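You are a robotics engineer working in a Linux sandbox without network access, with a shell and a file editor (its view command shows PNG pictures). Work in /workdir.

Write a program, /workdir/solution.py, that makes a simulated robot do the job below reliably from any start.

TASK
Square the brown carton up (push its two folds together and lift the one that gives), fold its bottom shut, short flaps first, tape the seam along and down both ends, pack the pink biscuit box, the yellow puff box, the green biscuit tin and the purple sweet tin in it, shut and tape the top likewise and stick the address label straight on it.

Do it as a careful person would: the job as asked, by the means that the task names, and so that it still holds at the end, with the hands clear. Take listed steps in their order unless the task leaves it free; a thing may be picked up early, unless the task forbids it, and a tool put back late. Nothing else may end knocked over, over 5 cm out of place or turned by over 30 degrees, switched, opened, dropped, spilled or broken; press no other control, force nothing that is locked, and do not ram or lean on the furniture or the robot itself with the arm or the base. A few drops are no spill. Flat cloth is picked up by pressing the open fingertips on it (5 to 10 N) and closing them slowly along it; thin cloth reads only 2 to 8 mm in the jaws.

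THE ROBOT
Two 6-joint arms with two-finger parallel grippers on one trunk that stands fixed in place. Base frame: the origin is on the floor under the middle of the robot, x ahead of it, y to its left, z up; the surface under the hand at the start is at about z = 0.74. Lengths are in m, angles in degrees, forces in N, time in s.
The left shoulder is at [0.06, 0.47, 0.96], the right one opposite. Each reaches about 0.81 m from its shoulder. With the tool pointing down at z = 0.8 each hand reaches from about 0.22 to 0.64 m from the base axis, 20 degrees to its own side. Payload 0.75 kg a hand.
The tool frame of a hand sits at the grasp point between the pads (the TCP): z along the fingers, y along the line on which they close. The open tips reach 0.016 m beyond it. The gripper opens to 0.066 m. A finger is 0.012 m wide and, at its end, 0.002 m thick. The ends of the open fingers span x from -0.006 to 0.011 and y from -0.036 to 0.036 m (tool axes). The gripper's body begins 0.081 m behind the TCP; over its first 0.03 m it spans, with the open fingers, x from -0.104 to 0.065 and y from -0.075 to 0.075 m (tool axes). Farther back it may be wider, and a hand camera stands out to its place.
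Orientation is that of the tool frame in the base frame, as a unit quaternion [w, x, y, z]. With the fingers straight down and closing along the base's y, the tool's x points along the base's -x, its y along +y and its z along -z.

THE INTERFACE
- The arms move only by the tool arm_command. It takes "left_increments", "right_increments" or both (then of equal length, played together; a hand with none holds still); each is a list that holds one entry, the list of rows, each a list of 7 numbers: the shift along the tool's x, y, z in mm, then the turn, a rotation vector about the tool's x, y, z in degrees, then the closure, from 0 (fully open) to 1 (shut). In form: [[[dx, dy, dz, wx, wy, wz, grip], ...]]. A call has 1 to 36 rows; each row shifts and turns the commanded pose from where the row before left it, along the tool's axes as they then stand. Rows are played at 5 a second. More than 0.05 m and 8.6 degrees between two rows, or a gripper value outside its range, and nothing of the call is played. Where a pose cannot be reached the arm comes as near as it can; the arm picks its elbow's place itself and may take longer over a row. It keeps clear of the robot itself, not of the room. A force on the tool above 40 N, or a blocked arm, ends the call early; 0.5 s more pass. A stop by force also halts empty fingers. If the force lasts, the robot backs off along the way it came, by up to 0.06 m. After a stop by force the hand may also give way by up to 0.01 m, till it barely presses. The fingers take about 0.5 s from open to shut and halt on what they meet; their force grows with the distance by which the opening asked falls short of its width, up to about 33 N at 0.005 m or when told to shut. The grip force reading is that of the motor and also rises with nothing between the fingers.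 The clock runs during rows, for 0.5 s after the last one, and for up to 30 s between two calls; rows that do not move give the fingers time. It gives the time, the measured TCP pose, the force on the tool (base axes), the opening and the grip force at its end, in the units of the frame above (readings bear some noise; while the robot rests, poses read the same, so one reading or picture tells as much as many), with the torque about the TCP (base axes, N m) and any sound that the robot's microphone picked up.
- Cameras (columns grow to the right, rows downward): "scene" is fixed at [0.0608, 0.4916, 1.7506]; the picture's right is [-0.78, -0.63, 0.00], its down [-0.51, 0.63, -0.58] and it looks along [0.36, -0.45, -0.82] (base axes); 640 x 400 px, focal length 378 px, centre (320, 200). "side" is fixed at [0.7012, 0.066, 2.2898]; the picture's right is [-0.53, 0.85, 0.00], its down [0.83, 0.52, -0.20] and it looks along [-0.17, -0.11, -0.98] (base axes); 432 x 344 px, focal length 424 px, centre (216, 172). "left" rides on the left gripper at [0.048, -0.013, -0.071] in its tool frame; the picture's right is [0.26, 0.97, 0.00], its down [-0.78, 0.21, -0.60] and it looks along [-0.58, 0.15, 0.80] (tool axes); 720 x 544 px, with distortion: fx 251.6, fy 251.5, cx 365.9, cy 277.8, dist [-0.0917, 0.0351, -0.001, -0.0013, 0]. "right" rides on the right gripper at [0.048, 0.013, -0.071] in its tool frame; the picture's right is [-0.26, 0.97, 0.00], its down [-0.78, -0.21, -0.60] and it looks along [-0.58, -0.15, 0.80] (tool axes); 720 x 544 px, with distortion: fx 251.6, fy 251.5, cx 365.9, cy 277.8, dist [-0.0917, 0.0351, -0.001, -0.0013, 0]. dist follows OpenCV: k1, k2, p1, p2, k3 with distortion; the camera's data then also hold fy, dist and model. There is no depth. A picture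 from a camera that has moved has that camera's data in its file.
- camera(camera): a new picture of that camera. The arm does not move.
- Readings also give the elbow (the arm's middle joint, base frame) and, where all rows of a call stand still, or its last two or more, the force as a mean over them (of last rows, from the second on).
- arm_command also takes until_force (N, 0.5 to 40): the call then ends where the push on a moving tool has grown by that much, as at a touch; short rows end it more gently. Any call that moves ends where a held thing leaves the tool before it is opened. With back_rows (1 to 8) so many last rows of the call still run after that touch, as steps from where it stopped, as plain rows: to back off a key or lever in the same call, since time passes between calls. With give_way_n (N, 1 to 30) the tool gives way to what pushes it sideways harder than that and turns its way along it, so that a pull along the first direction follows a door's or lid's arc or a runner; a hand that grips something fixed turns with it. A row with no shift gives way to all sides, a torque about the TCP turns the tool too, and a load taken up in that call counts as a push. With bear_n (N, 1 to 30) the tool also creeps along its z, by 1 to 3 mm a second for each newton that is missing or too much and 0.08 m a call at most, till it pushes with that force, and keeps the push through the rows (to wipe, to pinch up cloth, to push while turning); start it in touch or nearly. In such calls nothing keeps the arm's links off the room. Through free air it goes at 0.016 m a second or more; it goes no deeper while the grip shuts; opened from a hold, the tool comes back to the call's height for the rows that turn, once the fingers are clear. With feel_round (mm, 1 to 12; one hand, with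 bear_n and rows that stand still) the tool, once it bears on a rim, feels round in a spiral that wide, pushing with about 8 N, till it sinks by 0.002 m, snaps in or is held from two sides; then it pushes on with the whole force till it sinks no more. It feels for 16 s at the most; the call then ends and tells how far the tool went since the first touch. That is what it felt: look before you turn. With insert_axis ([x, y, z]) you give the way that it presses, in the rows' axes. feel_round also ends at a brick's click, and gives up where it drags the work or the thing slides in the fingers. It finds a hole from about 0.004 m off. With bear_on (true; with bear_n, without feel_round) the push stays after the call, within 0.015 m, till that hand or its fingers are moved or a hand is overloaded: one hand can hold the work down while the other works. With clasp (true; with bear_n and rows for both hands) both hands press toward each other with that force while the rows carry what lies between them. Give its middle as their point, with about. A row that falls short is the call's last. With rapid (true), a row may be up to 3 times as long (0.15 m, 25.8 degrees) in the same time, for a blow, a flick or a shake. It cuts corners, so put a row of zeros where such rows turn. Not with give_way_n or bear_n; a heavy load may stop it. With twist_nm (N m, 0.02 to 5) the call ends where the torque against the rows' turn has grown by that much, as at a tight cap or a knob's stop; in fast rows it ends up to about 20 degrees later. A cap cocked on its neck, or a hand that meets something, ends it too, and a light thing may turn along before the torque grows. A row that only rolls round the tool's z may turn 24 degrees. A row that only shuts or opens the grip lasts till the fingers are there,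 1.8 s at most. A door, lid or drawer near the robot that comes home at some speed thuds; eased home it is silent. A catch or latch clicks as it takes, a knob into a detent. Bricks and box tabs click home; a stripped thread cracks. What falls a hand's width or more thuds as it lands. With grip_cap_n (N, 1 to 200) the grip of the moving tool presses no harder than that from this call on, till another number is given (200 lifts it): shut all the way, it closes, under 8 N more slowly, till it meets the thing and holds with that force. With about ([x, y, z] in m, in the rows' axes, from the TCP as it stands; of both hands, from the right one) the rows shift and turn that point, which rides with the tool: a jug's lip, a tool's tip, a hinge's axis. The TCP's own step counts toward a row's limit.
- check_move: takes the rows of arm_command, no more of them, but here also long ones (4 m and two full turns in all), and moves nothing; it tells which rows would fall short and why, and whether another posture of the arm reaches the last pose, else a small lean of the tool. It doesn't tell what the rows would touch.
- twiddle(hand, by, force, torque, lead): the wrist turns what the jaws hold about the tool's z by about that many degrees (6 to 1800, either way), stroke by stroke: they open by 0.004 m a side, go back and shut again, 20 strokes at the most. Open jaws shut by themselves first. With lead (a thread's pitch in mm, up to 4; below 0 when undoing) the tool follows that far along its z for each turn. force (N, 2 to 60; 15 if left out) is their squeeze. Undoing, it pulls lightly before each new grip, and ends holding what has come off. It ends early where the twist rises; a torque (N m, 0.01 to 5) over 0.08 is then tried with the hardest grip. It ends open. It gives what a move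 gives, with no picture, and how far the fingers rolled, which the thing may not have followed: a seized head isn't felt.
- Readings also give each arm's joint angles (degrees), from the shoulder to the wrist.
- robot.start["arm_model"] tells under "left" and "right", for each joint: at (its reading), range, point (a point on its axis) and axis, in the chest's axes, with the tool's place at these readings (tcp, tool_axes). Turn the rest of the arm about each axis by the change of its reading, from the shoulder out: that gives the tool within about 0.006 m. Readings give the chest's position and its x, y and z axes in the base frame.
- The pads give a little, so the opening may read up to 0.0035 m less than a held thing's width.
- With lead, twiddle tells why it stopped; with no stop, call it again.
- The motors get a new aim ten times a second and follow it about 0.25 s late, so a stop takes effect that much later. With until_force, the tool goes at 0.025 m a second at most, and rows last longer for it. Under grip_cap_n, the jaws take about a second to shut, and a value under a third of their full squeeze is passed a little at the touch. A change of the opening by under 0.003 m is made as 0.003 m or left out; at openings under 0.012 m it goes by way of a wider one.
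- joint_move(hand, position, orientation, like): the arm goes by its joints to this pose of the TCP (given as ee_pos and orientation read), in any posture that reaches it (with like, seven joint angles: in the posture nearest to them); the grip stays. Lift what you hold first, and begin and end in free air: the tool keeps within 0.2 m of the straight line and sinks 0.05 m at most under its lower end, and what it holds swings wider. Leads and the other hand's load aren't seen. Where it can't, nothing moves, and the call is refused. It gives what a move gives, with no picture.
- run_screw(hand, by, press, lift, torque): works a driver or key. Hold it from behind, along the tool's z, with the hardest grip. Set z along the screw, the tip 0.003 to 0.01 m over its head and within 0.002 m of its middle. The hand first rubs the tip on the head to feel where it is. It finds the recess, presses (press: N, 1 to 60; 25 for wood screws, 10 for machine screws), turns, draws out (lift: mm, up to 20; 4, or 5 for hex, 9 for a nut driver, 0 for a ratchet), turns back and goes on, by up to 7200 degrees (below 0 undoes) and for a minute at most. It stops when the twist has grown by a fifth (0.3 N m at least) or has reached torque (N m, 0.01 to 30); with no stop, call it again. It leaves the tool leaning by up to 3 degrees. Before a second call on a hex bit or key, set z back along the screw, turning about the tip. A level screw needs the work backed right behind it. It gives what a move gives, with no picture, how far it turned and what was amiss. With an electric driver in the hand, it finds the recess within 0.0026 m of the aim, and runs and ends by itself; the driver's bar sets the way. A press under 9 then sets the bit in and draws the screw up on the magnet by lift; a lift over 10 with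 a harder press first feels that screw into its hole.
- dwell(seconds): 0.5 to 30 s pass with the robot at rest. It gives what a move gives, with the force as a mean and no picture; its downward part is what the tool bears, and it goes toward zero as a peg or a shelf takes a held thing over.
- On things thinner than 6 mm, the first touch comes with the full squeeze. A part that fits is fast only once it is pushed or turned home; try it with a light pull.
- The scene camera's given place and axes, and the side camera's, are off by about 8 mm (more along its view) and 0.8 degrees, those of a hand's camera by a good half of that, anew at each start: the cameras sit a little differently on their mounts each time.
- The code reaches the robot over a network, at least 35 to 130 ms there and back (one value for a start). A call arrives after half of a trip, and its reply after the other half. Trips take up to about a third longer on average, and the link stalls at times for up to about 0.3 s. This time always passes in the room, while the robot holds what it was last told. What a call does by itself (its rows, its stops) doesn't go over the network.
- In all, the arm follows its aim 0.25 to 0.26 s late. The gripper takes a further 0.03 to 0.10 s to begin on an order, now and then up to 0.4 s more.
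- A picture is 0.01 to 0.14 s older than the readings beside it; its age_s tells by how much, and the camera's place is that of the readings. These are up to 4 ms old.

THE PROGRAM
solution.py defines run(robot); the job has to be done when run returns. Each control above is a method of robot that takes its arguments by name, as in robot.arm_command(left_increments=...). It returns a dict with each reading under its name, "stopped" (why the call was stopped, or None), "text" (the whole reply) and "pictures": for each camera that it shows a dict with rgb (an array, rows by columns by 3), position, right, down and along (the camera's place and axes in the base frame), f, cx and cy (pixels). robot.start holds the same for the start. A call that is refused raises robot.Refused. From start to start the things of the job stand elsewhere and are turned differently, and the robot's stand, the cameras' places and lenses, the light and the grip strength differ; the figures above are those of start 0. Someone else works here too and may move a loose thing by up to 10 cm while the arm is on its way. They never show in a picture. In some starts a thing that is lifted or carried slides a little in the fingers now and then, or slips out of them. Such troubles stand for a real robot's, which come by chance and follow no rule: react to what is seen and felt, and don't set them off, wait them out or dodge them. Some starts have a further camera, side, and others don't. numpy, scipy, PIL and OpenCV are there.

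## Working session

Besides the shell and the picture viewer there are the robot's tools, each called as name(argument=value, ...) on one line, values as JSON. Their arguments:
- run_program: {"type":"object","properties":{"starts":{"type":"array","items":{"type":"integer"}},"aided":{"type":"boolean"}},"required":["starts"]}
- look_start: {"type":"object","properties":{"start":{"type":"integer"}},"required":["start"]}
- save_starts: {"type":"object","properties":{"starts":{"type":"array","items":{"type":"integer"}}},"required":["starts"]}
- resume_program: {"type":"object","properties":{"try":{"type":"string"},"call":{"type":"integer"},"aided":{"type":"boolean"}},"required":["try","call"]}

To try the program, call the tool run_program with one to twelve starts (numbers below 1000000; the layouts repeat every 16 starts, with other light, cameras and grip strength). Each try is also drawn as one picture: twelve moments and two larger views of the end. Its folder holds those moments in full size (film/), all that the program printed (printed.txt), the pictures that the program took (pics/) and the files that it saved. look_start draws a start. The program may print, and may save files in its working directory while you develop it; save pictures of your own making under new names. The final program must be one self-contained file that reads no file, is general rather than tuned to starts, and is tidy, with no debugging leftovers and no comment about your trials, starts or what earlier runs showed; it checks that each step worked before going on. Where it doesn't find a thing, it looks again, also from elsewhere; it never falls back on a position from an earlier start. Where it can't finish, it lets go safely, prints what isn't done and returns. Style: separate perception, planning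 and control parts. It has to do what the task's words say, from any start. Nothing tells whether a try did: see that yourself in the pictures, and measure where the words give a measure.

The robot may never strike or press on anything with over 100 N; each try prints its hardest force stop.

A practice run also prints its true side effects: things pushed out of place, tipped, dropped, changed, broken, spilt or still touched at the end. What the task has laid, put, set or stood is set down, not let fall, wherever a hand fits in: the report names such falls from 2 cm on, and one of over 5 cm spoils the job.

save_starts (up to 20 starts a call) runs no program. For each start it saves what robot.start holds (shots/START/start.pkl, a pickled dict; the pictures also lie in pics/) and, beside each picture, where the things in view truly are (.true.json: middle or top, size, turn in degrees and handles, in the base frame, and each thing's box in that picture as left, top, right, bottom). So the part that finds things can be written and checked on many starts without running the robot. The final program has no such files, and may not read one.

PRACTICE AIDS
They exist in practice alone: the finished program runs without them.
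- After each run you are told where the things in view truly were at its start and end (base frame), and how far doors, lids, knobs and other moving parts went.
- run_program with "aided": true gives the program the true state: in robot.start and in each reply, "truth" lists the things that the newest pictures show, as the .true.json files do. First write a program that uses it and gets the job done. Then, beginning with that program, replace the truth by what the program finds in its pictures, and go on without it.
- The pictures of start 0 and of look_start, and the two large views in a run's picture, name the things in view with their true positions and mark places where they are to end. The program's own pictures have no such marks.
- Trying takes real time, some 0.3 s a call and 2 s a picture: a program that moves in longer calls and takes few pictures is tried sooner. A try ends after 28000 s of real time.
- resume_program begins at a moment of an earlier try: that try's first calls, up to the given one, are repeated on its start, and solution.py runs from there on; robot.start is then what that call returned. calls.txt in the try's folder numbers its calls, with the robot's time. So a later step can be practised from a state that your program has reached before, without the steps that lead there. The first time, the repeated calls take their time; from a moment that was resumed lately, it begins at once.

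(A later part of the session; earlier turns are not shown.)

```bash
cd /workdir/dev; wc -l a_geom.py b_vision.py b_zplan.py c_control.py d_job.py; cat d_job.py
```

```text
  200 a_geom.py
  497 b_vision.py
  381 b_zplan.py
  286 c_control.py
  683 d_job.py
 2047 total


# ======================================================================
# The job
# ======================================================================

CALIBRATION_POSTURES = {
    "left": [(51, 18, 100, 58, 60, 28), (56, 36, 79, 50, 43, 38), (50, 44, 59, 43, 90, 53),
             (54, 30, 77, 10, 99, -20), (58, 45, 48, -39, 99, -61), (47, 34, 71, -32, 67, -86),
             (45, 27, 87, -29, 30, -117), (53, 50, 51, -9, 34, -160), (67, 29, 94, -55, 67, -29),
             (40, 46, 55, -164, -39, 21), (50, 44, 59, -137, -90, -127), (57, 52, 49, 138, -58, 46),
             (53, 40, 74, 144, -23, 55), (61, 31, 78, 129, -70, 90), (51, 42, 55, 154, -95, 117),
             (41, 48, 60, 42, 33, 164)],
    "right": [(38, 14, 107, 40, 76, -4), (44, 46, 63, 35, 104, 2), (66, 25, 94, -41, 88, -25),
              (52, 49, 51, -38, 92, -84), (64, 48, 58, -45, 48, -155), (36, 35, 74, -14, 35, -150),
              (43, 18, 102, -59, 30, -84), (51, 34, 82, -124, -47, -102), (57, 40, 60, -153, -90, -110),
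              (37, 35, 76, -164, -24, 6), (66, 31, 85, 159, -21, -6), (50, 43, 55, 148, -49, 30),
              (42, 39, 65, 161, -93, 102), (62, 20, 101, 124, -66, 119), (55, 28, 97, 65, 35, 36),
              (54, 38, 75, 11, 29, 164)]}
SURVEY = ((0.43, 0.37, 0, 5), (0.33, 0.37, 0, 0), (0.5, 0.33, -40, 25),        # x, y, azimuth, tilt
          (0.34, 0.38, -60, 15), (0.45, 0.52, 20, 5), (0.6, 0.4, 0, 25))
CLOSE_LOOKS = ((0, 5, 0.25), (0, 0, 0.34), (40, 15, 0.33), (-40, 15, 0.33))     # azimuth, tilt, distance
SQUEEZES = ((0.02, 15), (0.017, 17), (0.023, 17))       # opening of the right fingers, force
LANES = (0.0, -0.007, 0.007)                            # how far beside the seam the roller aims
TAPING_PLACE = flat_pose(0.40, -0.038, 51)              # aslant, to spare the right shoulder at the far end
HANDLE_WIDTHS, ROLL_WIDTHS = (0.019, 0.034), (0.043, 0.059)
BOTH_OPEN = dict.fromkeys(SIDE, OPEN)
BOTH_POINTED = dict.fromkeys(SIDE, closure(0.002))


def require(condition, otherwise):
    if not condition:
        raise Trouble(otherwise)


def is_near(A, B, distance, degrees=180):
    D = inv(A) @ B
    return np.linalg.norm(D[:2, 3]) < distance and abs(heading(D[:3, 0])) <= degrees


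def outlooks(hand):
    """Target, azimuth, tilt and distance of views that cover a hand's side of the table."""
    return [((x, y * SIDE[hand], TABLE + 0.04), azimuth * SIDE[hand], tilt, 0.33) for x, y, azimuth, tilt in SURVEY]


def both(pose_of):
    return {hand: pose_of(hand) for hand in SIDE}


class Job:
    """The steps of the job. Each looks first, and raises Trouble unless it sees or feels that it has worked."""

    def __init__(self, robot):
        self.body = Body(robot)
        self.left, self.right = self.body.arms.values()
        self.carton = None
        self.things = {}
        self.squeezes = cycle(SQUEEZES)
        self.lanes = deque(LANES)
        self.lane_tried = False
        self.gun_home = None
        self.label_taken = False

    def steps(self):
        def shutting(side):
            return [(f"fold the short flaps of the {side}", self.fold_short_flaps),
                    (f"fold the long flaps of the {side}", self.fold_long_flaps), (f"tape the {side}", self.tape_seam)]

        return [("find the carton", self.calibrate), ("find the other things", self.survey),
                ("square the carton up", self.square_up), ("stand it bottom up", self.stand_up), *shutting("bottom"),
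                ("set the carton straight", self.set_straight), ("turn it over", self.turn_over),
                ("open its flaps wide", self.spread_flaps),
                *((f"pack the {name}", partial(self.pack, name)) for name in BOXES + TINS),
                *shutting("top"), ("stick the label on", self.stick_label), ("take the hands away", self.park)]

    # ---- looking

    def calibrate(self):
        body, views = self.body, []
        for hand in SIDE:
            body.place(hand, forward(hand, PARK))
        for hand, postures in CALIBRATION_POSTURES.items():
            for posture in postures:
                body.swing(**{hand: [np.array(posture, float)]})
                views += body.views(hand)
            body.swing(**{hand: [PARK]})
        carton = calibrate(views)
        require(carton, "the flat carton is not seen, or it was moved meanwhile")
        for arm in body.arms.values():
            arm.aim, arm.synced = arm.joints, False
        self.expect(carton)

    def survey(self):
        for hand, names in (("left", BOXES + TINS), ("right", (GUN, LABEL))):
            for outlook in outlooks(hand):
                missing = [name for name in names if name not in self.things]
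                if missing:
                    view = self.look(hand, *outlook)
                    found = {name: find_thing(view, name) for name in missing}
                    self.things.update({name: place for name, place in found.items() if place is not None})
        missing = [name for name in (*BOXES, *TINS, GUN, LABEL) if name not in self.things]
        require(not missing, "not seen: " + ", ".join(missing))
        self.body.obstacles["leaflet"] = Obstacle(self.things[LABEL], [(0.11, -0.4, -0.1), (0.4, 0.25, 0.2)])

    def look(self, hand, target, azimuth, tilt, distance):
        self.body.travel({hand: OPEN}, **{hand: [viewpoint(hand, np.array(target), azimuth, tilt, distance)]})
        return self.body.views(hand)[0]

    def see_thing(self, name):
        """Measure a thing from close by, where it was last or else wherever it is found."""
        hand = "left" if name in BOXES + TINS else "right"
        for outlook in [None, *outlooks(hand)]:
            last = self.things[name] if outlook is None else find_thing(self.look(hand, *outlook), name)
            for angles in CLOSE_LOOKS if last is not None else ():
                place = find_thing(self.look(hand, last[:3, 3], *angles), name, last)
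                if place is not None:
                    self.things[name] = place
                    return place
        raise Trouble(f"the {name} is not seen")

    def expect(self, carton):
        frame = flat_pose(carton.x, carton.y, carton.yaw)
        self.body.obstacles["carton"] = Obstacle(frame, at(inv(frame), np.vstack(carton.solids())))
        self.carton = carton
        return carton

    def see_carton(self, *others, spread=(3, 8, 8, 8, 8), hands=tuple(SIDE)):
        """Measure the carton, which is as expected or like one of the others."""
        target = self.carton.middle[:3, 3]
        for azimuth, tilt, distance in ((50, 30, 0.33), (25, 20, 0.38), (80, 35, 0.38)):
            poses = {hand: [viewpoint(hand, target, -SIDE[hand] * azimuth, tilt, distance)] for hand in hands}
            self.body.travel(dict.fromkeys(hands, OPEN), **poses)
            carton = find_carton(self.body.views(*hands), [self.carton, *others], np.array(spread, float))
            if carton:
                return self.expect(carton)
        raise Trouble("the carton is not seen as it should be")

    def push_both(self, frame, left, right):
        self.body.press(left=frame[:3, :3] @ left, right=frame[:3, :3] @ right)

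    # ---- squaring up

    def square_up(self):
        hands = [shifted(PLANTED, (-0.02, 0.016, 0)), shifted(in_rising_fold(2), (-0.02, -0.016, 0))]
        places = [flat_pose(x, y, 0) for x in (0.45, 0.465, 0.475) for y in (0.03, 0.045, 0.015, 0.06, 0.052, 0, -0.02)]
        place = roomiest(places, hands, self.things)
        room = min(0.004, room_at(place, hands, self.things) - 0.005)
        for _ in range(9):
            others = [Carton.lying_on(self.carton.base, shear) for shear in (FLAT, 65, 35)]
            carton = self.see_carton(*others, spread=(15, 0, 0, 0, 0))
            if abs(carton.shear) < 18:
                return
            if carton.shear < 79:
                self.raise_walls()
            elif is_near(carton.base, place, 0.014, 4) and room_at(carton.base, hands, self.things) > room:
                self.pop_open(*next(self.squeezes))
            else:
                self.drag_flat(place)
        raise Trouble("the carton does not stay open")

    def drag_flat(self, place):
        body, base = self.body, self.carton.base

        def tips(hand, frame, up):
            return within_reach(hand, raised(frame @ on_flat_carton(hand), up))

        way = [blend(base, place, t) for t in (0.25, 0.5, 0.75, 1)]
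        body.approach(0.12, BOTH_OPEN, **both(lambda h: [tips(h, base, 0.1), tips(h, base, 0.008), tips(h, place, 0)]))
        sunk = body.feel_down(*SIDE)
        body.press(left=-6 * Z, right=-6 * Z)
        body.move(0.06, **both(lambda h: [tips(h, frame, 0.008 - sunk[h]) for frame in way]))
        lag = np.mean([(arm.goal - arm.pose)[:3, 3] for arm in body.arms.values()], axis=0) * (1, 1, 0)
        body.move(0.03, **both(lambda h: shifted(body.arms[h].goal, lag)))
        body.press(left=0, right=0)
        body.move(0.04, **both(lambda h: tips(h, place, 0.012)))
        body.move(0.15, **both(lambda h: tips(h, place, 0.1)))
        self.expect(Carton.lying_on(place, FLAT))

    def bend(self, base, level, right_pose, angles, push, backing=None):
        """Lead the right fold up through some angles, while the left hand backs the low one."""
        self.push_both(base, (0, -push[0], -1.5), (0, push[0], -push[1]))
        right = [within_reach("right", raised(base @ right_pose(angle), level["right"]))
                 for angle in np.linspace(*angles, 6)[1:]]
        left = {} if backing is None else {"left": raised(base @ backing, level["left"])}
        self.body.move(0.05, right=right, **left)

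    def reach_folds(self, base, right, opening, feeling):
        """Come down beside both folds. Returns how much higher than expected the feeling hands find the table."""
        self.body.approach(0.12, {"left": closure(STOP_OPENING), "right": closure(opening)},
                           left=[base @ shifted(PLANTED, (0, 0.016, up)) for up in (0.11, 0.007)],
                           right=[base @ shifted(right, (0, -0.016, up)) for up in (0.11, 0.007)])
        sunk = self.body.feel_down(*feeling)
        require(min(sunk.values()) > 0, "the fingers have come down on something")
        return both(lambda h: 0.007 - sunk.get(h, sunk["left"]))

    def spread_of_hands(self):
        """How much farther apart the hands are than they would be on the folds of a carton that follows them."""
        return ((self.left.pose - self.left.goal) - (self.right.pose - self.right.goal))[1, 3]

    def pop_open(self, opening, force):
        """Push the folds together and lift the right one, till the creases keep the walls a little apart."""
        body, base = self.body, self.carton.base @ pose(-0.02 * X)
        aside, fold = flat_pose(0.43, min(base[1, 3], -0.04), 0), partial(in_rising_fold, opening=opening)
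        level = self.reach_folds(base, fold(2), opening, SIDE)
        self.push_both(base, (0, -5, -2), (0, 5, -1.5))
        body.move(0.02, left=raised(base @ PLANTED, level["left"]), right=raised(base @ fold(2), level["right"]))
        self.bend(base, level, fold, (2, 11), (5, 0), PLANTED)
        require(self.spread_of_hands() > -0.011, "the folds are not between the fingers")
        for angles, push in (((11, 11), (9, 0.5)), ((11, 11), (12, 1)), ((11, 12), (force, 1)), ((12, 20), (force, 2)),
                             ((20, 24), (11, 2)), ((24, 45), (7, 2))):
            self.bend(base, level, fold, angles, push, PLANTED)
        gave = abs(self.spread_of_hands()) < 0.014
        way = ((base, (45, 48), (6, 3), SKIMMING), (aside, (48, 50), (6, 3), SKIMMING),
               (aside, (50, 62), (6, 3), LEANING), (aside, (62, 85), (5, 5), LEANING),
               (aside, (85, 62), (3, 2), LEANING), (aside, (62, 50), (3, 1), SKIMMING),
               (base, (50, 50), (3, 1), SKIMMING), (base, (50, 22), (0, 0), PLANTED))
        for frame, *stage in way if gave else [(base, (45, 3), (3, 0), PLANTED)]:
            self.bend(frame, level, fold, *stage)
        body.press(left=0, right=0)
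        body.move(0.08, **both(lambda h: [shifted(body.arms[h].goal, (0, 0.015 * SIDE[h], up)) for up in (0.004, 0.1)]))
        self.expect(Carton.lying_on(self.carton.base, 68 if gave else FLAT))

    def raise_walls(self):
        """Bend the walls well past square, so that they spring back to about square."""
        body, base, angle = self.body, self.carton.base, 90 - self.carton.shear
        aside, half_up = flat_pose(0.45, min(base[1, 3], -0.04), 0), max(angle, 50)
        level = self.reach_folds(base, round_rising_fold(angle, 0.008), 0.055, ["left"])
        body.move(0.025, left=raised(base @ PLANTED, level["left"]),
                  right=raised(base @ round_rising_fold(angle, 0.008), level["right"]))
        way = ((base, (angle, angle), (4, 1), PLANTED), (base, (angle, half_up), (7, 3), PLANTED),
               (base, (half_up, half_up), (7, 3), SKIMMING), (aside, (half_up, half_up), (7, 3), SKIMMING),
               (aside, (half_up, 72), (7, 5), LEANING), (aside, (72, 90), (5, 8), LEANING))
        for frame, *stage in way:
            self.bend(frame, level, round_rising_fold, *stage)
        body.press(left=0, right=(0, 4, -12))
        body.move(0.05, left=shifted(self.left.goal, (0, 0.012, 0.015)), right=self.right.goal)
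        body.move(0.15, left=[shifted(self.left.goal, d) for d in ((0, 0.01, 0.07), (0, 0.13, 0.13))])
        for angles, push in (((90, 107), (3, 9)), ((107, 121), (1, 6)), ((121, 136), (0, 4)), ((136, 97), (0, 3))):
            self.bend(aside, level, round_rising_fold, angles, push)
        body.press(left=0, right=0)
        body.move(0.05, right=[shifted(self.right.goal, (0, -back, up)) for back, up in ((0.01, 0.012), (0.06, 0.016))])
        body.move(0.15, right=shifted(self.right.goal, (0, -0.02, 0.07)))
        self.expect(Carton.lying_on(aside, 9))

    def stand_up(self):
        """Take the carton by its short bottom flaps and stand it on the open top ones."""
        body, carton = self.body, self.carton
        if carton.stance != "lying":
            carton = self.see_carton(Carton.lying_on(flat_pose(0.45, -0.02, 0), 9), spread=(8, 0, 0, 0, 0))
        if carton.stance == "lying":
            standing = Carton.standing("bottom up", flat_pose(0.37, -0.015, 0), (0, 0, 0, 0))
            way = [blend(carton.middle, standing.middle, a / 90) for a in range(0, 91, 10)]
            for frame, a in zip(way, range(0, 91, 10)):
                frame[2, 3] = TABLE + 0.012 + (HALF_HEIGHT + FLAP) * sind(a) + (HALF_WIDTH + CARD) * cosd(a)
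            pinch = both(lambda h: carton.rim @ pinching_short_flap(h, carton.shear))
            carry = both(lambda h: [frame @ pose(HALF_HEIGHT * Z) @ pinching_short_flap(h, 2)
                                    for frame in (*way, standing.middle)])
            before = both(lambda h: pinch[h] @ pose(-0.075 * Z))
< truncated lines 265-417 >
...+ 0.034))
        clear = poses[-1] @ pose(-0.1 * Z)
        body.move(0.05, right=[within_reach("right", T) for T in (clear, raised(clear, 0.04))])

    def run_tape(self, rim):
        """Roll the tape up the right end, along the seam and down the left end, and cut it by tipping the gun."""
        body, right = self.body, self.right
        wall, top = END_WALL + ROLLER_RADIUS, 0.0015 + ROLLER_RADIUS
        lane = rim @ pose((self.lanes[0], 0, 0)) @ GUN_DROOP
        straight, miss = right.width, np.zeros(3)

        def roll(speed, along, up, *way, end=0):
            """Pressing on an end wall levers the jaws open; the opening tells how far the gun has turned in them."""
            twist = pose(R=rot_z(end * np.clip((right.width - straight) / OPENING_PER_TWIST, 0, 14)))
            body.press(right=rim[:3, :3] @ (0, along, up))
            body.move(speed, right=[lane @ shifted(with_roller(*place), -miss) @ inv(twist) for place in way])
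            return at(inv(lane) @ right.pose @ twist, right.push_point) - (0, *way[-1][:2])

        def along_end(end, *way):
            for off, up, pitch, force in way:
                error = roll(0.03, -end * force, 0, (end * (wall + off), up, pitch, 11 * (end > 0)), end=end)
                miss[:] = np.clip(miss + error * (0.7, 0, 0.5), -0.012, 0.012)

        def along_seam(*way):
            for y, pitch, down in way:
                error = roll(0.04, 3, -down, (y, top, pitch))
                require(error[2] > (-0.009 if y < 0.07 else -0.05), "the roller is not on top of the carton")
                miss[:] = np.clip((miss[0] + 0.7 * error[0], 0, -error[2]), -0.01, 0.012)

        right.push_point = at(inv(GUN_GRASP), ROLLER[:3, 3])
        body.approach(0.12, right=[lane @ with_roller(*place) for place in (
            (-0.15, 0.06, -45), (-0.14, -0.028, -76), (-wall, 0, -85), (-0.05, top, -25), (0.1, top, 0),
            (wall, 0, 35, 11))])
        body.press(left=rim[:3, :3] @ (0, -3, -18))
        body.hold(2, left=OPEN)
        along_end(-1, (0.008, -0.028, -76, 0), (0, -0.028, -76, 7), (0, -0.016, -81, 7), (0, -0.004, -85, 7))
        roll(0.03, 2, 2, (-wall, 0.012, -75), (-END_WALL - 0.004, top + 0.008, -50), end=-1)
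        miss[1:] = 0
        roll(0.03, 1, 0, (-END_WALL + 0.006, top + 0.012, -38))
        roll(0.03, 2, -3, (-END_WALL + 0.008, top, -35))
        along_seam((-0.095, -30, 9), (-0.05, -25, 9))
        body.press(left=0)
        body.move(0.08, left=rim @ astride_seam(0.025))
        body.move(0.08, {"left": closure(0.002)}, left=[rim @ beside_seam(0.03), rim @ beside_seam(0.008)])
        body.press(left=-15 * Z)
        body.move(0.04, left=rim @ beside_seam(0))
        along_seam((0.01, -25, 9), (0.06, -22, 9), (0.094, -12, 9))
        roll(0.03, 0, 0, (0.105, top + 0.005, -5), (wall + 0.008, top + 0.003, 30, 9))
        along_end(1, (0.014, -0.003, 35, 0), (0.008, -0.006, 35, 0), (0, -0.007, 35, 7), (0, -0.014, 32, 7),
                  (0, -0.022, 28, 7), (0, -0.03, 24, 7))
        roll(0.02, -6, 0, (wall, -0.03, 0, 6), end=1)
        roll(0.04, 0, 0, (wall + 0.03, -0.03, 0), (wall + 0.03, 0.04, -10), end=1)
        body.press(left=0)
        body.move(0.1, left=rim @ beside_seam(0.05))
        body.move(0.06, right=rim @ with_roller(0, 0.09, -20))
        right.push_point = FINGERTIP

    def seam_is_taped(self):
        rim = self.carton.rim
        faces = {"top": (rim @ pose(0.0015 * Z), 0.104),
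                 **both(lambda h: (rim @ pose((0, SIDE[h] * END_WALL, -0.02), rot_x(-90 * SIDE[h])), 0.009))}
        seen = {name: [] for name in faces}
        for turn, tilt in ((0, 30), (-15, 42), (20, 36)):
            for hand, s in SIDE.items():
                azimuth = self.carton.yaw - s * (90 - turn) - 20 * (s < 0)
                view = self.look(hand, at(rim, (0, 0.08 * s, 0)), azimuth, tilt, 0.24)
                for name in ("top", hand):
                    seen[name].append(tape_cover(view, *faces[name]))
            if all(np.mean(np.fmax.reduce(covers) == 1) > 0.95 for covers in seen.values()):
                return True
        return False

    # ---- turning over

    def set_straight(self):
        places = [flat_pose(0.38, y, yaw) for yaw in (0, 8, 16) for y in (-0.02, -0.01, -0.03, 0, -0.04)]
        self.see_carton(spread=(2, 0, 0, 0, 0))
        self.drag_carton(roomiest(places, [on_end_wall(hand, 0.083, 10, 90, 0, 0.01) for hand in SIDE], self.things))

    def drag_carton(self, place):
        """Drag the standing carton to a place between the fingertips."""
        body = self.body

        def tips(hand, frame, off=0.0, up=0.0):
            return within_reach(hand, frame @ on_end_wall(hand, up, 40, 90, -0.7 * heading(frame[:3, 0]), off), 0.583)

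        for _ in range(3):
            middle = self.carton.middle
            if is_near(middle, place, 0.015, 5):
                return
            body.approach(0.1, BOTH_POINTED, **both(lambda h: [tips(h, middle, 0.025, 0.1), tips(h, middle, 0.02)]))
            body.move(0.04, **both(lambda h: tips(h, middle)))
            end = self.expect(Carton.standing(self.carton.stance, place, self.carton.flaps)).middle
            for frame in (blend(middle, end, t) for t in np.linspace(0, 1, 5)):
                self.push_both(frame, -6 * Y, 6 * Y)
                body.move(0.08, **both(lambda h: tips(h, frame)))
            body.press(left=0, right=0)
            body.move(0.08, **both(lambda h: [tips(h, end, 0.015), tips(h, end, 0.025, 0.1)]))
            self.see_carton(spread=(2, 0, 0, 0, 0))
        require(is_near(self.carton.middle, place, 0.02, 7), "the carton does not follow the fingers")

    def turn_over(self):
        """Hold the carton by its ends between the fingertips, and roll it over."""
        body = self.body
        if self.carton.stance == "bottom up":
            place = flat_pose(self.carton.x, self.carton.y, self.carton.yaw)

            def tips(*way):
                return both(lambda h: [place @ on_end_wall(h, up, rise, roll, 0, off) for up, rise, roll, off in way])

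            rolling = [(0.19, 3, roll, 0) for roll in range(90, 271, 30)]
            body.approach(0.1, BOTH_POINTED,
                          **tips((0.2, 25, 90, 0.02), (0.095, 12, 90, 0.011), *rolling, (0.083, 9, 270, 0)))
            body.move(0.04, **tips((0.095, 10, 90, 0)))
            self.push_both(place, -7 * Y, 7 * Y)
            body.hold(2, **BOTH_POINTED)
            body.move(0.09, **tips(*rolling, (0.095, 9, 270, 0)))
            body.move(0.03, **tips((0.083, 10, 270, 0)))
            self.expect(Carton.standing("upright", place, (0, 0, 0, 0)))
            body.press(left=0, right=0)
            body.move(0.04, **tips((0.083, 10, 270, 0.008), (0.11, 10, 270, 0.016)))
            body.move(0.15, **tips((0.22, 5, 270, 0.04)))
        self.see_carton()

    def spread_flaps(self):
        """Bend the long flaps outward, so that a hand fits between them."""
        body, rim = self.body, self.carton.rim
        body.approach(0.1, BOTH_POINTED, **both(lambda h: [rim @ raised(inside_long_flap(h, angle), up)
                                                           for angle, up in ((-20, 0.06), (-15, 0), (80, 0))]))
        for start, end, outward, down in ((-15, 20, 1, 0), (20, 50, 1, 1), (50, 80, 0, 2)):
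            self.push_both(rim, (-outward, 0, -down), (outward, 0, -down))
            body.move(0.05, **both(lambda h: [rim @ inside_long_flap(h, a) for a in np.linspace(start, end, 4)]))
        body.press(left=0, right=0)
        body.move(0.1, **both(lambda h: [rim @ inside_long_flap(h, 50), rim @ inside_long_flap(h, 20),
                                         rim @ shifted(inside_long_flap(h, 20), (0, 0.05 * SIDE[h], 0.1))]))
        self.expect(self.carton.with_flaps(-30, -30, 0, 0))
        carton = self.see_carton(self.carton.with_flaps(0, 0, 0, 0), spread=(3, 15, 15, 8, 8))
        require(max(carton.flaps[:2]) < -10, "a long flap is still in the way")

    # ---- packing and labelling

    def pack(self, name):
        body, left = self.body, self.left
        body.travel(right=PARK)
        hold, size = gripping_goods(name), (BOX_SIZE if name in BOXES else TIN_SIZE)
        rim, place = self.carton.rim, place_in_carton(name)
        way_in = [within_reach("left", rim @ shifted(place, (-inward * place[0, 3], 0, up)) @ hold, 0.585)
                  for inward, up in ((1, 0.1 - place[2, 3] + size[2]), (0.6, 0.1), (0.1, 0.02), (0, 0))]

        def grasp_of(place):
            turn = wrap(heading(place[:3, 0]) + 70, 180) - 70 if name in BOXES else 0
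            return flat_pose(*place[:2, 3], turn, place[2, 3]) @ hold

        grasp = grasp_of(self.see_thing(name))
        for _ in range(3):
            body.approach(0.15, {"left": OPEN}, left=[within_reach("left", raised(grasp, 0.13)), raised(grasp, 0.05),
                                                      grasp, *carrying(grasp, way_in[0]), *way_in])
            seen = find_thing(body.views("left")[0], name, self.things[name])
            if seen is None:
                break
            grasp, before, self.things[name] = grasp_of(seen), grasp, seen
            if is_near(grasp, before, 0.015, 10):
                break
            body.move(0.15, left=within_reach("left", raised(before, 0.13)))
        body.move(0.06, left=[raised(grasp, 0.03), grasp])
        body.hold(6, cap=9, left=SHUT)
        require(abs(left.width - size[1] + 0.001) < 0.004, f"the {name} is not in the fingers")
        left.held = block(inv(hold), size, (0, 0, -size[2] / 2))
        body.move(0.13, left=[*carrying(grasp, way_in[0]), *way_in[:2]])
        require(left.width > size[1] - 0.006, f"the {name} has slipped out")
        body.move(0.08, left=way_in[2])
        body.move(0.04, left=way_in[3])
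        require(left.width > size[1] - 0.006, f"the {name} has slipped out")
        left.held = NOTHING
        body.hold(3, left=closure(size[1] + 0.007))
        body.move(0.1, left=way_in[2::-1])

    def stick_label(self):
        body = self.body
        if not len(self.right.held):
            if not is_near(self.see_carton(spread=(2, 0, 0, 0, 0)).middle, TAPING_PLACE, 0.04, 15):
                self.drag_carton(TAPING_PLACE)
            if not self.label_taken or self.see_label_on(self.carton.rim) is None:
                self.take_label()
        if len(self.right.held):
            self.lay_label()
        else:
            self.hold_label_down()
        self.dab(-0.02, -0.042)
        body.press(left=0)
        body.move(0.1, left=self.carton.rim @ on_label(0, 0.08))
        stuck = self.see_label_on(self.see_carton(spread=(2, 0, 0, 0, 0)).rim)
        require(stuck is not None, "the label is not seen on the carton")
        require(abs(wrap(heading(stuck[:3, 0]) - self.carton.yaw - 90, 180)) < 8, "the label is askew")

    def take_label(self):
        body, label = self.body, self.see_thing(LABEL)
        body.approach(0.08, {"right": closure(0.026)}, right=[
            label @ pinching_label(*place) for place in ((-0.09, 0.07), (-0.075, 0), (-0.045, 0), (-0.035, 0.15, 80))])
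        body.move(0.04, right=label @ pinching_label(-0.045, 0))
        body.hold(4, cap=200, right=SHUT)
        self.label_taken, self.right.held = True, LABEL_OUTLINE
        body.move(0.03, right=[label @ pinching_label(-0.043, 0.02), label @ pinching_label(-0.038, 0.05)])
        body.move(0.05, right=[label @ pinching_label(-0.038, 0.1, 65), label @ pinching_label(-0.038, 0.15, 80)])

    def lay_label(self):
        """Let the label's far end down on the carton, hold it there with the left hand, and slip the right one off."""
        body, turn = self.body, np.zeros(3)

        def laying(*way):
            return [within_reach("right", self.carton.rim @ laying_label(*place, turn), 0.59) for place in way]

        for _ in range(3):
            rim = self.carton.rim
            body.approach(0.08, right=laying((-0.04, 0.15), (-0.026, 0.085), (-0.042, 0.008)))
            if is_near(rim, self.see_carton(spread=(2, 0, 0, 0, 0), hands=["left"]).rim, 0.01, 3):
                break
            body.move(0.08, right=raised(self.right.goal, 0.05))
        self.right.held = NOTHING
        hanging = find_hanging_label(body.views("left")[0],
                                     pose(at(self.right.pose, FINGERTIP), rim[:3, :3] @ rot_z(90) @ rot_y(35)))
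        if hanging is not None:
            turn = np.clip(np.degrees(np.cross(X, (inv(self.carton.rim) @ hanging)[:3, 1])), -15, 15)
        body.move(0.04, right=laying((-0.026, 0.085), (-0.024, 0.06), (-0.036, 0.035), (-0.042, 0.008)))
        self.hold_label_down()
        body.move(0.03, {"right": closure(0.012)}, right=laying((-0.042, 0.011)))
        body.hold(3, right=closure(0.012))
        body.move(0.03, right=laying((-0.085, 0.016)))
        body.move(0.1, right=within_reach("right", rim @ touch((-0.08, -0.13, 0.08), tool(90, 45, 90), FINGERTIP)))

    def hold_label_down(self):
        self.body.approach(0.08, {"left": closure(0.04)},
                           left=[self.carton.rim @ on_label(*place) for place in ((0.06, 0.07), (0.045, 0.012))])
        self.dab(0.045, 0.01)

    def see_label_on(self, rim):
        for azimuth, tilt in ((-50, 15), (-10, 25), (-90, 30)):
            view = self.look("left", at(rim, (-0.03, 0, 0)), azimuth, tilt, 0.24)
            stuck = find_shape(view, white, label_shape, [pose((rim[2, 3] + 0.002) * Z)], 180)
            if stuck is not None and is_near(rim, stuck, 0.06):
                return stuck
        return None

    def dab(self, *places):
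        """Press the label on at some places along it, and stay on the last."""
        rim = self.carton.rim
        for along in places:
            self.body.press(left=0)
            self.body.move(0.06, left=[raised(self.left.goal, 0.01), rim @ on_label(along, 0.012)])
            self.body.press(left=-7 * Z)
            self.body.move(0.03, left=rim @ on_label(along, 0.001))

    # ---- ending, and getting out of trouble

    def park(self):
        empty = [hand for hand, arm in self.body.arms.items() if not len(arm.held)]
        self.body.travel(dict.fromkeys(empty, OPEN), left=PARK, right=PARK)

    def let_go(self, for_good):
        """Lift the hands off the work, lay the tape gun back and park. The label is kept if the step is tried again."""
        body = self.body
        body.press(left=0, right=0)
        for hand, arm in body.arms.items():
            arm.push_point = FINGERTIP
            if not (arm.held is GUN_OUTLINE and arm.width > 0.015 or arm.held is LABEL_OUTLINE and not for_good):
                arm.held, arm.load = NOTHING, NO_LOAD
                body.hold(3, **{hand: closure(arm.width + 0.014)})
            for height in (0.03, 0.05, 0.06):
                with suppress(Trouble):
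                    body.move(0.1, **{hand: within_reach(hand, raised(arm.goal, height))})
        if self.right.held is GUN_OUTLINE:
            self.put_gun_back()
        self.park()
```

```bash
cd /workdir/dev; cat dv.py; cat q4.py; cat q28.py; python3 q4.py 127_start227 275 312; ls /workdir/runs/127_start227/pics | tail -40
```

```text
import pickle,glob,sys,warnings; warnings.simplefilter("ignore")
exec(open('/workdir/dev/a_geom.py').read())
for f in sorted(glob.glob('/workdir/dev/b_*.py')): exec(open(f).read())
exec(open('/workdir/dev/c_control.py').read())
for f in sorted(glob.glob('/workdir/dev/d_*.py')): exec(open(f).read())
np.set_printoptions(precision=3,suppress=True,linewidth=200)
def proj(p,T,X):
    c=(np.asarray(X)-T[:3,3])@T[:3,:3]; x=c[...,0]/c[...,2]; y=c[...,1]/c[...,2]
    if 'dist' in p:
        k1,k2,p1,p2,k3=p['dist']; r=x*x+y*y; f=1+k1*r+k2*r*r
        x,y=x*f+2*p1*x*y+p2*(r+2*x*x), y*f+p1*(r+2*y*y)+2*p2*x*y
    u=np.stack([p['f']*x+p['cx'],p.get('fy',p['f'])*y+p['cy']],-1); u[c[...,2]<0.005]=-1e4; return u
def ortho_view(p,T,o,ex,ey,ra,rb,res,grid=0.01,gamma=0.55):
    a=np.arange(ra[0],ra[1],res); b=np.arange(rb[1],rb[0],-res)
    P=np.asarray(o)+a[None,:,None]*np.asarray(ex)+b[:,None,None]*np.asarray(ey); u=proj(p,T,P).astype(np.float32)
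    im=cv2.remap(p['rgb'],u[...,0],u[...,1],cv2.INTER_CUBIC); im=(255*(im/255.)**gamma).astype(np.uint8); ov=im.copy()
    for g in np.arange(np.ceil(ra[0]/grid)*grid,ra[1],grid):
        x=int(round((g-ra[0])/res)); cv2.line(ov,(x,0),(x,len(b)),(255,0,0),1); cv2.putText(im,f'{g*1000:.0f}',(x+1,10),0,0.33,(255,255,0),1)
    for g in np.arange(np.ceil(rb[0]/grid)*grid,rb[1],grid):
        y=int(round((rb[1]-g)/res)); cv2.line(ov,(0,y),(len(a),y),(255,0,0),1); cv2.putText(im,f'{g*1000:.0f}',(1,y-1),0,0.33,(255,255,0),1)
    return cv2.addWeighted(im,0.7,ov,0.3,0)
def show(ims,cols=3,out='/workdir/v/a.png'):
    h=max(i.shape[0] for i in ims);w=max(i.shape[1] for i in ims);cols=min(cols,len(ims)); W=np.zeros((h*-(-len(ims)//cols),w*cols,3),np.uint8)
    for k,i in enumerate(ims): W[k//cols*h:k//cols*h+i.shape[0],k%cols*w:k%cols*w+i.shape[1]]=i
    cv2.imwrite(out,W[:,:,::-1])
def load(pat):
    f=sorted(glob.glob('/workdir/runs/'+pat))[-1]; p,arms,truth=pickle.load(open(f,'rb')); c=f[:-4].split('_')[-1]
    tcp={h:forward(h,a[0]+a[1]) for h,a in arms.items()}
    T=tcp[c]@arms[c][2] if c in arms else pose(p['position'],square_up(np.c_[p['right'],p['down'],p['along']]))
    return p,T,tcp,truth
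def mkview(d,arm):
    arm.read=d['read']; v=View(d['picture'],arm); v.d=d; return v
def overlay(v,solids,ev=None,camera=None,scale=0.6):
    p=v.d['picture']; K=np.array([[p['f'],0,p['cx']],[0,p['fy'],p['cy']],[0,0,1]]); im=cv2.undistort(p['rgb'],K,np.array(p['dist']))
    im=(255*(im/255.)**0.75).astype(np.uint8)
    if solids:
        px,hs=hulls_of(v,solids,camera); m=paint([px[h] for h in hs],im.shape[:2]); cs,_=cv2.findContours(m,cv2.RETR_LIST,cv2.CHAIN_APPROX_NONE); cv2.drawContours(im,cs,-1,(255,0,0),1)
        if ev is not None:
            for t in Outline(v,ev,solids,camera,4).target: cv2.circle(im,tuple(np.int32(t+0.5).tolist()),2,(0,0,255),-1)
    return cv2.resize(im[::-1,::-1],None,fx=scale,fy=scale,interpolation=cv2.INTER_AREA)
def flat_true(t):
    t=t['brown carton']; yaw=t['yaw']+90; c=np.array(t['centre'])-rot_z(yaw)@(0,0.075,0); return Carton('lying',c[0],c[1],yaw,88)
def data(s):
    D=pickle.load(open(f'/workdir/runs/076_start{s}/data.pkl','rb')); arms={h:Arm(h) for h in SIDE}; C=pickle.load(open('/workdir/dev/cals.pkl','rb'))[s]
    for h in arms: arms[h].__dict__.update(C[h])
    return D,arms
import json
def revive(o):
    if isinstance(o, tuple) and o and isinstance(o[0], str) and o[0] == '@':
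        c = globals()[o[1]]; x = Arm('left') if c is Arm else c.__new__(c); x.__dict__.update(revive(o[2]))
        if c is Arm and np.ndim(x.blind) == 1: x.blind = np.unpackbits(x.blind).reshape(544, 720) > 0
        return x
    return {k: revive(v) for k, v in o.items()} if isinstance(o, dict) else o
class Run:
    def __init__(s,pat='[0-9]*'):
        s.d=sorted(glob.glob('/workdir/runs/'+pat+'*/'))[-1]; s.rec,vs=pickle.load(open(s.d+'rec.pkl','rb')); s.vs={v['n']:v for v in vs}
        s.job=revive(pickle.load(open(s.d+'state_end.pkl','rb'))[2]); s.arms=s.job.body.arms
        pics=sorted((f for f in glob.glob(s.d+'pics/*.png') if '/000_' not in f),key=lambda f:int(f.split('/')[-1].split('_')[0]))
        ns=[int(l.split()[0]) for l in open(s.d+'calls.txt') if l.split()[-1]=='camera']; s.pic=dict(zip(ns[::-1],pics[::-1]))
    def view(s,n):
        d=dict(s.vs[n]); f=s.pic[n][:-4]; p=json.load(open(f+'.json')); p['rgb']=cv2.imread(f+'.png')[:,:,::-1].copy(); d['picture']=p
        a=s.arms[d['hand']]; a.read=d['read']; v=View(p,a,d['in_the_way']); v.d=d; return v
    def moves(s,a,b):
        for n,t,w,r,H in s.rec:
            if a<=n<=b: print(n,f'{t:.0f}',w,r[0] or '',*[f"| {h[0]} {x['pose'][:3,3]} e{((x['pose']-x['goal'])[:3,3]*1000).round().astype(int)} P{x['push'].round().astype(int)} w{x['width']}" for h,x in H.items()])
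def evim(ev,scale=0.6): return cv2.resize(np.uint8(np.repeat(ev[::-1,::-1,None],3,2)*127+128),None,fx=scale,fy=scale,interpolation=cv2.INTER_AREA)
def taping(pat,k=0):
    R=Run(pat); L=open(R.d+'log.txt').read().split('\n'); st=[int(l.split('call')[1].split()[0]) for l in L if '> run_tape' in l][k]
    heard={int(l.split()[1]):l.split('heard: ')[1] for l in L if 'heard' in l}
    c=revive(pickle.load(open(R.d+f'state_{st:03d}.pkl','rb'))[2]).carton; out=[]
    for n,t,w,_,H in R.rec:
        if st+3<n<st+24 and w[0]=='run_tape':
            if 'right' in H:
                P,G=(inv(c.rim)@H['right'][k]@inv(GUN_GRASP)@ROLLER for k in ('pose','goal')); out.append(f"{n} {(P[:3,3]*1000).round().astype(int)} e{((P-G)[:3,3]*1000).round().astype(int)} p{-np.degrees(np.arctan2(P[2,0],P[1,0])):.0f} w{H['right']['width']*1000:.1f} {heard.get(n,'')}")
            else: out.append(f"{n} L e{((inv(c.rim)@H['left']['pose']-inv(c.rim)@H['left']['goal'])[:3,3]*1000).round().astype(int)}")
    print(pat,' | '.join(out).replace('[ ','[').replace('  ',' '))
def taping(pat,k=0,F=False):
    R=Run(pat); L=open(R.d+'log.txt').read().split('\n'); st=[int(l.split('call')[1].split()[0]) for l in L if '> run_tape' in l][k]
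    heard={int(l.split()[1]):l.split('heard: ')[1] for l in L if 'heard' in l}
    c=revive(pickle.load(open(R.d+f'state_{st:03d}.pkl','rb'))[2]).carton; out=[]
    for n,t,w,_,H in R.rec:
        if n>st+3:
            if w[0]=='put_gun_back': break
            if 'right' in H:
                P,G=(inv(c.rim)@H['right'][k]@inv(GUN_GRASP)@ROLLER for k in ('pose','goal')); i=lambda v:','.join(str(int(round(x))) for x in v)
                out.append(f"{n} {i(P[:3,3]*1000)} e{i((P-G)[1:3,3]*1000)} p{-np.degrees(np.arctan2(P[2,0],P[1,0])):.0f} w{H['right']['width']*1000:.1f} {heard.get(n,'')}"+(f" F{i(c.rim[:3,:3].T@H['right']['F'])}" if F else ''))
    print(pat,' | '.join(out).replace('  ',' '))
exec(open('dv.py').read())
def mv(p,a,b):
    d=glob.glob('/workdir/runs/'+p+'/')[0]; rec,_=pickle.load(open(d+'rec.pkl','rb')); print(p)
    for n,t,w,r,H in rec:
        if a<=n<=b: print(n,w[0][:6],'!'*bool(r[0]),*[f"| {h[0]} {(x['pose'][:3,3]*1000).round().astype(int)} e{((x['pose']-x['goal'])[:3,3]*1000).round().astype(int)} w{x['width']*1000:.1f}" for h,x in H.items()])
if __name__=='__main__': mv(sys.argv[1],int(sys.argv[2]),int(sys.argv[3]))
exec(open('dv.py').read())
j=revive(pickle.load(open('/workdir/runs/123_start211/state_459.pkl','rb'))[2]); arm=j.body.arms['right']; arm.aim=PARK; L=j.things[LABEL]; home=flat_pose(0.465,-0.40,10,0)@GUN_LYING
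obst=[j.body.obstacles["carton"], *obstacles_among({LABEL: L})]; turning=flat_pose(home[0, 3] / 2 + 0.19, -0.35, 10, 0) @ GUN_OVERTURNED
for x,y in ((0.59,-0.38),(0.52,-0.25),(0.4,-0.25)):
  for rest in [GUN_LYING,GUN_OVERTURNED]+GUN_LEANING:
    s=''
    for yaw in range(-180,180,30):
        g=flat_pose(x,y,yaw,0)@rest; place=home if g[2,2]>0 else turning; ways=gun_dragging(g,place,obst)
        try: e,p=leading(ways,arm); s+=f'{len(p):3d}'
        except Trouble: s+='  -'
    print(x,y,rest[2,1:3].round(1),s)
127_start227
276 lead_g  | r [ 635 -226  932] e[-1  2 -2] w66.0
277 lead_g  | r [ 636 -226  886] e[0 2 1] w66.0
278 lead_g  | r [ 641 -222  850] e[ 4  5 15] w66.0
279 lead_g  | r [ 645 -217  870] e[ 9 11 35] w0.0
280 let_go  | l [ 394  349 1009] e[0 1 1] w66.0
281 let_go  | l [ 394  349 1036] e[ 0  1 -1] w66.0
282 let_go  | l [ 394  349 1085] e[ 0  0 -2] w66.0
283 let_go  | l [ 394  348 1145] e[ 0  0 -3] w66.0
284 let_go  | r [ 646 -218  868] e[ 9 10 33] w14.8
285 let_go  | r [ 638 -226  867] e[2 1 2] w13.9
286 let_go  | r [ 634 -228  911] e[-2  0 -4] w13.9
287 let_go  | r [ 633 -229  970] e[-2 -1 -4] w13.9
288 park  | l [ 394  348 1008] e[0 0 0] w66.0 | r [ 396 -349 1009] e[ 2 -1  1] w66.0
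289 look  | r [ 613 -267  954] e[-3 -2 -3] w66.0
290 look  | r [ 613 -267  954] e[-2 -1 -3] w66.0
292 lead_g  | r [ 637 -226  933] e[ 0  1 -1] w66.0
293 lead_g  | r [ 638 -226  887] e[0 1 2] w66.0
294 lead_g  | r [ 641 -224  840] e[3 2 5] w66.0
295 lead_g  | r [ 641 -225  839] e[2 1 5] w60.9
296 let_go  | l [ 393  348 1008] e[-1  0  0] w66.0
297 let_go  | l [ 393  348 1036] e[-1  0 -2] w66.0
298 let_go  | l [ 394  348 1086] e[ 0 -1 -2] w66.0
299 let_go  | l [ 394  348 1146] e[ 0  0 -2] w66.0
300 let_go  | r [ 640 -225  840] e[2 1 5] w66.0
301 let_go  | r [ 638 -226  861] e[ 0  0 -4] w66.0
302 let_go  | r [ 638 -227  912] e[ 0 -1 -3] w66.0
303 let_go  | r [ 637 -228  969] e[ 1 -1 -5] w66.0
304 park  | l [ 396  347 1007] e[ 2 -1 -1] w66.0 | r [ 397 -348 1009] e[3 1 1] w66.0
305 look  | r [ 615 -267  957] e[-2 -1  0] w66.0
306 look  | r [ 616 -266  957] e[-1 -1  0] w66.0
308 lead_g  | r [ 634 -230  934] e[ 0 -1 -1] w66.0
309 lead_g  | r [ 637 -228  889] e[2 1 4] w66.0
310 lead_g  | r [ 637 -227  839] e[1 2 4] w66.0
311 lead_g  | r [ 637 -227  840] e[1 1 5] w60.7
312 let_go  | l [ 394  347 1008] e[ 0 -1  0] w66.0
219_left.json
219_left.png
220_right.json
220_right.png
231_left.json
231_left.png
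232_right.json
232_right.png
236_left.json
236_left.png
237_right.json
237_right.png
253_left.json
253_left.png
254_right.json
254_right.png
265_left.json
265_left.png
266_right.json
266_right.png
269_left.json
269_left.png
270_right.json
270_right.png
277_right.json
277_right.png
280_right.json
280_right.png
285_right.json
285_right.png
308_right.json
308_right.png
312_right.json
312_right.png
315_right.json
315_right.png
332_right.json
332_right.png
349_right.json
349_right.png
```

```bash
cd /workdir/dev; sed -n 262,420p d_job.py
```

```text
            body.hold(4, left=SHUT, right=SHUT)
            require(all(0.0012 < arm.width < 0.006 for arm in body.arms.values()), "the flaps are not in the fingers")
            self.expect(standing)
            body.move(0.1, **carry)
            body.hold(3, left=closure(0.03), right=closure(0.03))
            body.move(0.1, **both(lambda h: pose(carry[h][-1][:3, 3] + (-0.01, 0, 0.085), tool(0, -10))))
            self.see_carton()

    # ---- shutting

    def fold_short_flaps(self):
        """Fold the short flaps in, crease them against their walls, and by that grip set the carton aslant."""
        body, rim = self.body, self.see_carton().rim

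        def pushing(hand, angle, radius=0.047, off=CARD):
            return within_reach(hand, rim @ over_short_wall(hand, *on_flap(angle, radius, off)))

        body.approach(0.1, BOTH_OPEN,
                      **both(lambda h: [pushing(h, 0, 0.11, 0.035), pushing(h, 0, 0.055, 0.02), pushing(h, 80)]))
        for start, inward, down in ((0, 3, 0), (40, 1, 2)):
            self.push_both(rim, (0, -inward, -down), (0, inward, -down))
            body.move(0.05, **both(lambda h: [pushing(h, start + step) for step in range(0, 41, 10)]))
        body.press(left=-3 * Z, right=-3 * Z)
        body.move(0.05, **both(lambda h: [rim @ over_short_wall(h, *p) for p in ((0.045, -0.01), (0.04, -0.03))]))
        body.press(left=0, right=0)
        shutting = [closure(opening) for opening in (0.05, 0.036, 0.024, 0.016, 0.011, 0.011)]
        body.hold(6, cap=200, left=shutting, right=shutting)

        aslant = self.expect(Carton.standing(self.carton.stance, TAPING_PLACE, (*self.carton.flaps[:2], 95, 95))).rim
        lift = 0.012 if self.carton.stance == "bottom up" else 0.002
        way = [raised(blend(rim, aslant, t), lift) for t in np.linspace(0, 1, 6)] + [aslant]
        body.move(0.07, **both(lambda h: [frame @ over_short_wall(h, 0.04, -0.03) for frame in way]))
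        body.hold(4, left=OPEN, right=OPEN)
        body.move(0.1, **both(lambda h: [within_reach(h, aslant @ over_short_wall(h, *place), 0.585)
                                         for place in ((0.05, 0.01), (0.03, 0.11))]))
        near, far = self.carton.flaps[:2]
        carton = self.see_carton(*(self.carton.with_flaps(near, far, *short) for short in ((10, 95), (95, 10))))
        require(min(carton.flaps[2:]) > 60, "a short flap stands open")

    def fold_long_flaps(self):
        body, rim, self.lane_tried = self.body, self.carton.rim, False
        off = 0.022 + FLAP * sind(max(0, -min(self.carton.flaps[:2])))
        way = ((0, 0.105, off), (0, 0.048, off), (0,), (95,))
        body.approach(0.1, BOTH_POINTED, **both(lambda h: [within_reach(h, rim @ on_long_flap(h, *p)) for p in way]))
        for start, end, inward, down in ((0, 0, 4, 0), (0, 40, 6, 2), (40, 70, 3, 6), (70, 95, 0, 9)):
            self.push_both(rim, (-inward, 0, -down), (inward, 0, -down))
            body.move(0.05, **both(lambda h: [rim @ on_long_flap(h, a) for a in np.linspace(start, end, 5)]))
        body.press(left=0, right=0)
        body.move(0.1, **both(lambda h: [rim @ on_long_flap(h, 60), rim @ on_long_flap(h, 30),
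                                         rim @ shifted(on_long_flap(h, 25), (0, 0.05 * SIDE[h], 0.06))]))
        self.expect(self.carton.with_flaps(45, 45, 95, 95))
        half_done = [self.carton.with_flaps(*long, 95, 95) for long in ((0, 45), (45, 0))]
        carton = self.see_carton(*half_done, spread=(3, 12, 12, 0, 0))
        require(min(carton.flaps[:2]) > 18, "a long flap stands open")

    def tape_seam(self):
        body, shut = self.body, (90, 90, 95, 95)
        self.tidy_gun()
        carton = self.see_carton(self.carton.with_flaps(45, 45, 95, 95), spread=(3, 12, 12, 0, 0))
        if min(carton.flaps[:2]) > 78 and self.seam_is_taped():
            return
        if not is_near(carton.middle, TAPING_PLACE, 0.03, 10):
            self.drag_carton(TAPING_PLACE)
        rim = self.carton.rim
        body.approach(0.1, {"left": OPEN}, left=[rim @ astride_seam(up) for up in (0.09, 0.03, 0)])
        body.press(left=-12 * Z)
        body.move(0.05, left=rim @ astride_seam(0))
        require((self.left.pose - self.left.goal)[2, 3] < 0.014, "the long flaps do not go down")
        self.expect(self.carton.with_flaps(*shut))
        rim = self.see_carton(spread=(2, 0, 0, 0, 0), hands=["right"]).rim
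        self.take_gun()
        self.lanes.rotate(-self.lane_tried)
        self.lane_tried = True
        self.run_tape(rim)
        self.put_gun_back()
        self.tidy_gun()
        require(self.seam_is_taped(), "the tape does not cover the seam and both ends")

    def take_gun(self):
        body, right = self.body, self.right
        for _ in range(3):
            gun = self.see_thing(GUN)
            require(lies_properly(gun), "the tape gun does not lie on its proper side")
            grasp, above = gun_grasp(gun, right.offsets)
            raising = gun_raising(shifted(gun, -0.05 * X))
            body.approach(0.1, {"right": closure(0.05)},
                          right=[above, blend(above, grasp, 0.45), grasp, *raising, raised(raising[-1], 0.15)])
            seen = find_thing(body.views("right")[0], GUN, gun)
            if seen is not None and is_near(seen, gun, 0.014, 5):
                break
            body.move(0.1, right=above)
        else:
            raise Trouble("the tape gun is not seen under the fingers")
        body.move(0.06, right=gun_grasp(blend(gun, seen, 0.5), right.offsets)[0])
        self.gun_home = shifted(gun, -np.clip(gun[1, 3] + 0.375, 0, 0.02) * Y)
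        body.hold(5, cap=200, right=SHUT)
        require(0.019 < right.width < 0.026, "the handle of the tape gun is not in the fingers")
        right.held = GUN_OUTLINE
        body.move(0.05, right=raising[0])
        right.load = (0.25, np.zeros(3))
        body.move(0.1, right=raising[1:])
        right.load = GUN_LOAD
        body.move(0.12, right=raised(raising[-1], 0.15))
        require(0.02 < right.width < 0.0227, "the tape gun does not sit straight in the fingers")

    def put_gun_back(self):
        body, right = self.body, self.right
        gun = self.things[GUN] = shifted(self.gun_home, -0.005 * X)
        grasp, above = gun_grasp(gun, right.offsets)
        lowering = gun_raising(shifted(gun, -0.045 * X))[::-1]
        body.approach(0.15, right=[raised(lowering[0], 0.17), raised(lowering[0], 0.01), *lowering, grasp])
        right.load = (0.25, np.zeros(3))
        body.move(0.1, right=lowering)
        body.move(0.05, right=grasp)
        right.held, right.load = NOTHING, NO_LOAD
        body.hold(6, right=[SHUT, SHUT, closure(0.05)])
        body.move(0.1, right=[grasp @ pose(-0.05 * Z), above])

    def tidy_gun(self):
        """See that the tape gun lies as and where it was taken; if it has fallen otherwise, put that right."""
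        if self.gun_home is None:
            return
        turning_place = flat_pose(self.gun_home[0, 3] / 2 + 0.19, -0.35, 10, 0) @ GUN_OVERTURNED
        obstacles = [self.body.obstacles["carton"], *obstacles_among({LABEL: self.things[LABEL]})]
        for _ in range(8):
            gun = self.see_thing(GUN)
            place = self.gun_home if gun[2, 2] > 0 else turning_place
            if is_on_edge(gun):
                self.lead_gun(partial(gun_righting, home=self.gun_home, obstacles=obstacles), ROLL_WIDTHS)
            elif is_leaning(gun) or not is_near(gun, place, 0.02, 10):
                self.lead_gun(partial(gun_dragging, end=place, obstacles=obstacles), HANDLE_WIDTHS)
            elif place is turning_place:
                self.lead_gun(gun_rolling, HANDLE_WIDTHS)
            else:
                self.gun_home = None
                return
        raise Trouble("the tape gun is not back in its place")

    def lead_gun(self, ways_of, widths):
        """Take the gun by a part that is within some widths, and lead it along one of its ways."""
        body = self.body
        end, poses = leading(ways_of(self.things[GUN]), self.right)
        body.approach(0.1, {"right": closure(widths[1] + 0.024)}, right=[
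            within_reach("right", raised(poses[0], 0.1)), within_reach("right", raised(poses[0], 0.05)), *poses])
        body.move(0.05, right=poses[0])
        body.hold(5, cap=200, right=SHUT)
        require(widths[0] < self.right.width < widths[1], "the tape gun is not in the fingers")
        self.things[GUN] = end
        body.move(0.05, right=poses)
        body.hold(4, right=closure(widths[1] + 0.034))
        clear = poses[-1] @ pose(-0.1 * Z)
        body.move(0.05, right=[within_reach("right", T) for T in (clear, raised(clear, 0.04))])

    def run_tape(self, rim):
        """Roll the tape up the right end, along the seam and down the left end, and cut it by tipping the gun."""
        body, right = self.body, self.right
        wall, top = END_WALL + ROLLER_RADIUS, 0.0015 + ROLLER_RADIUS
        lane = rim @ pose((self.lanes[0], 0, 0)) @ GUN_DROOP
        straight, miss = right.width, np.zeros(3)
```

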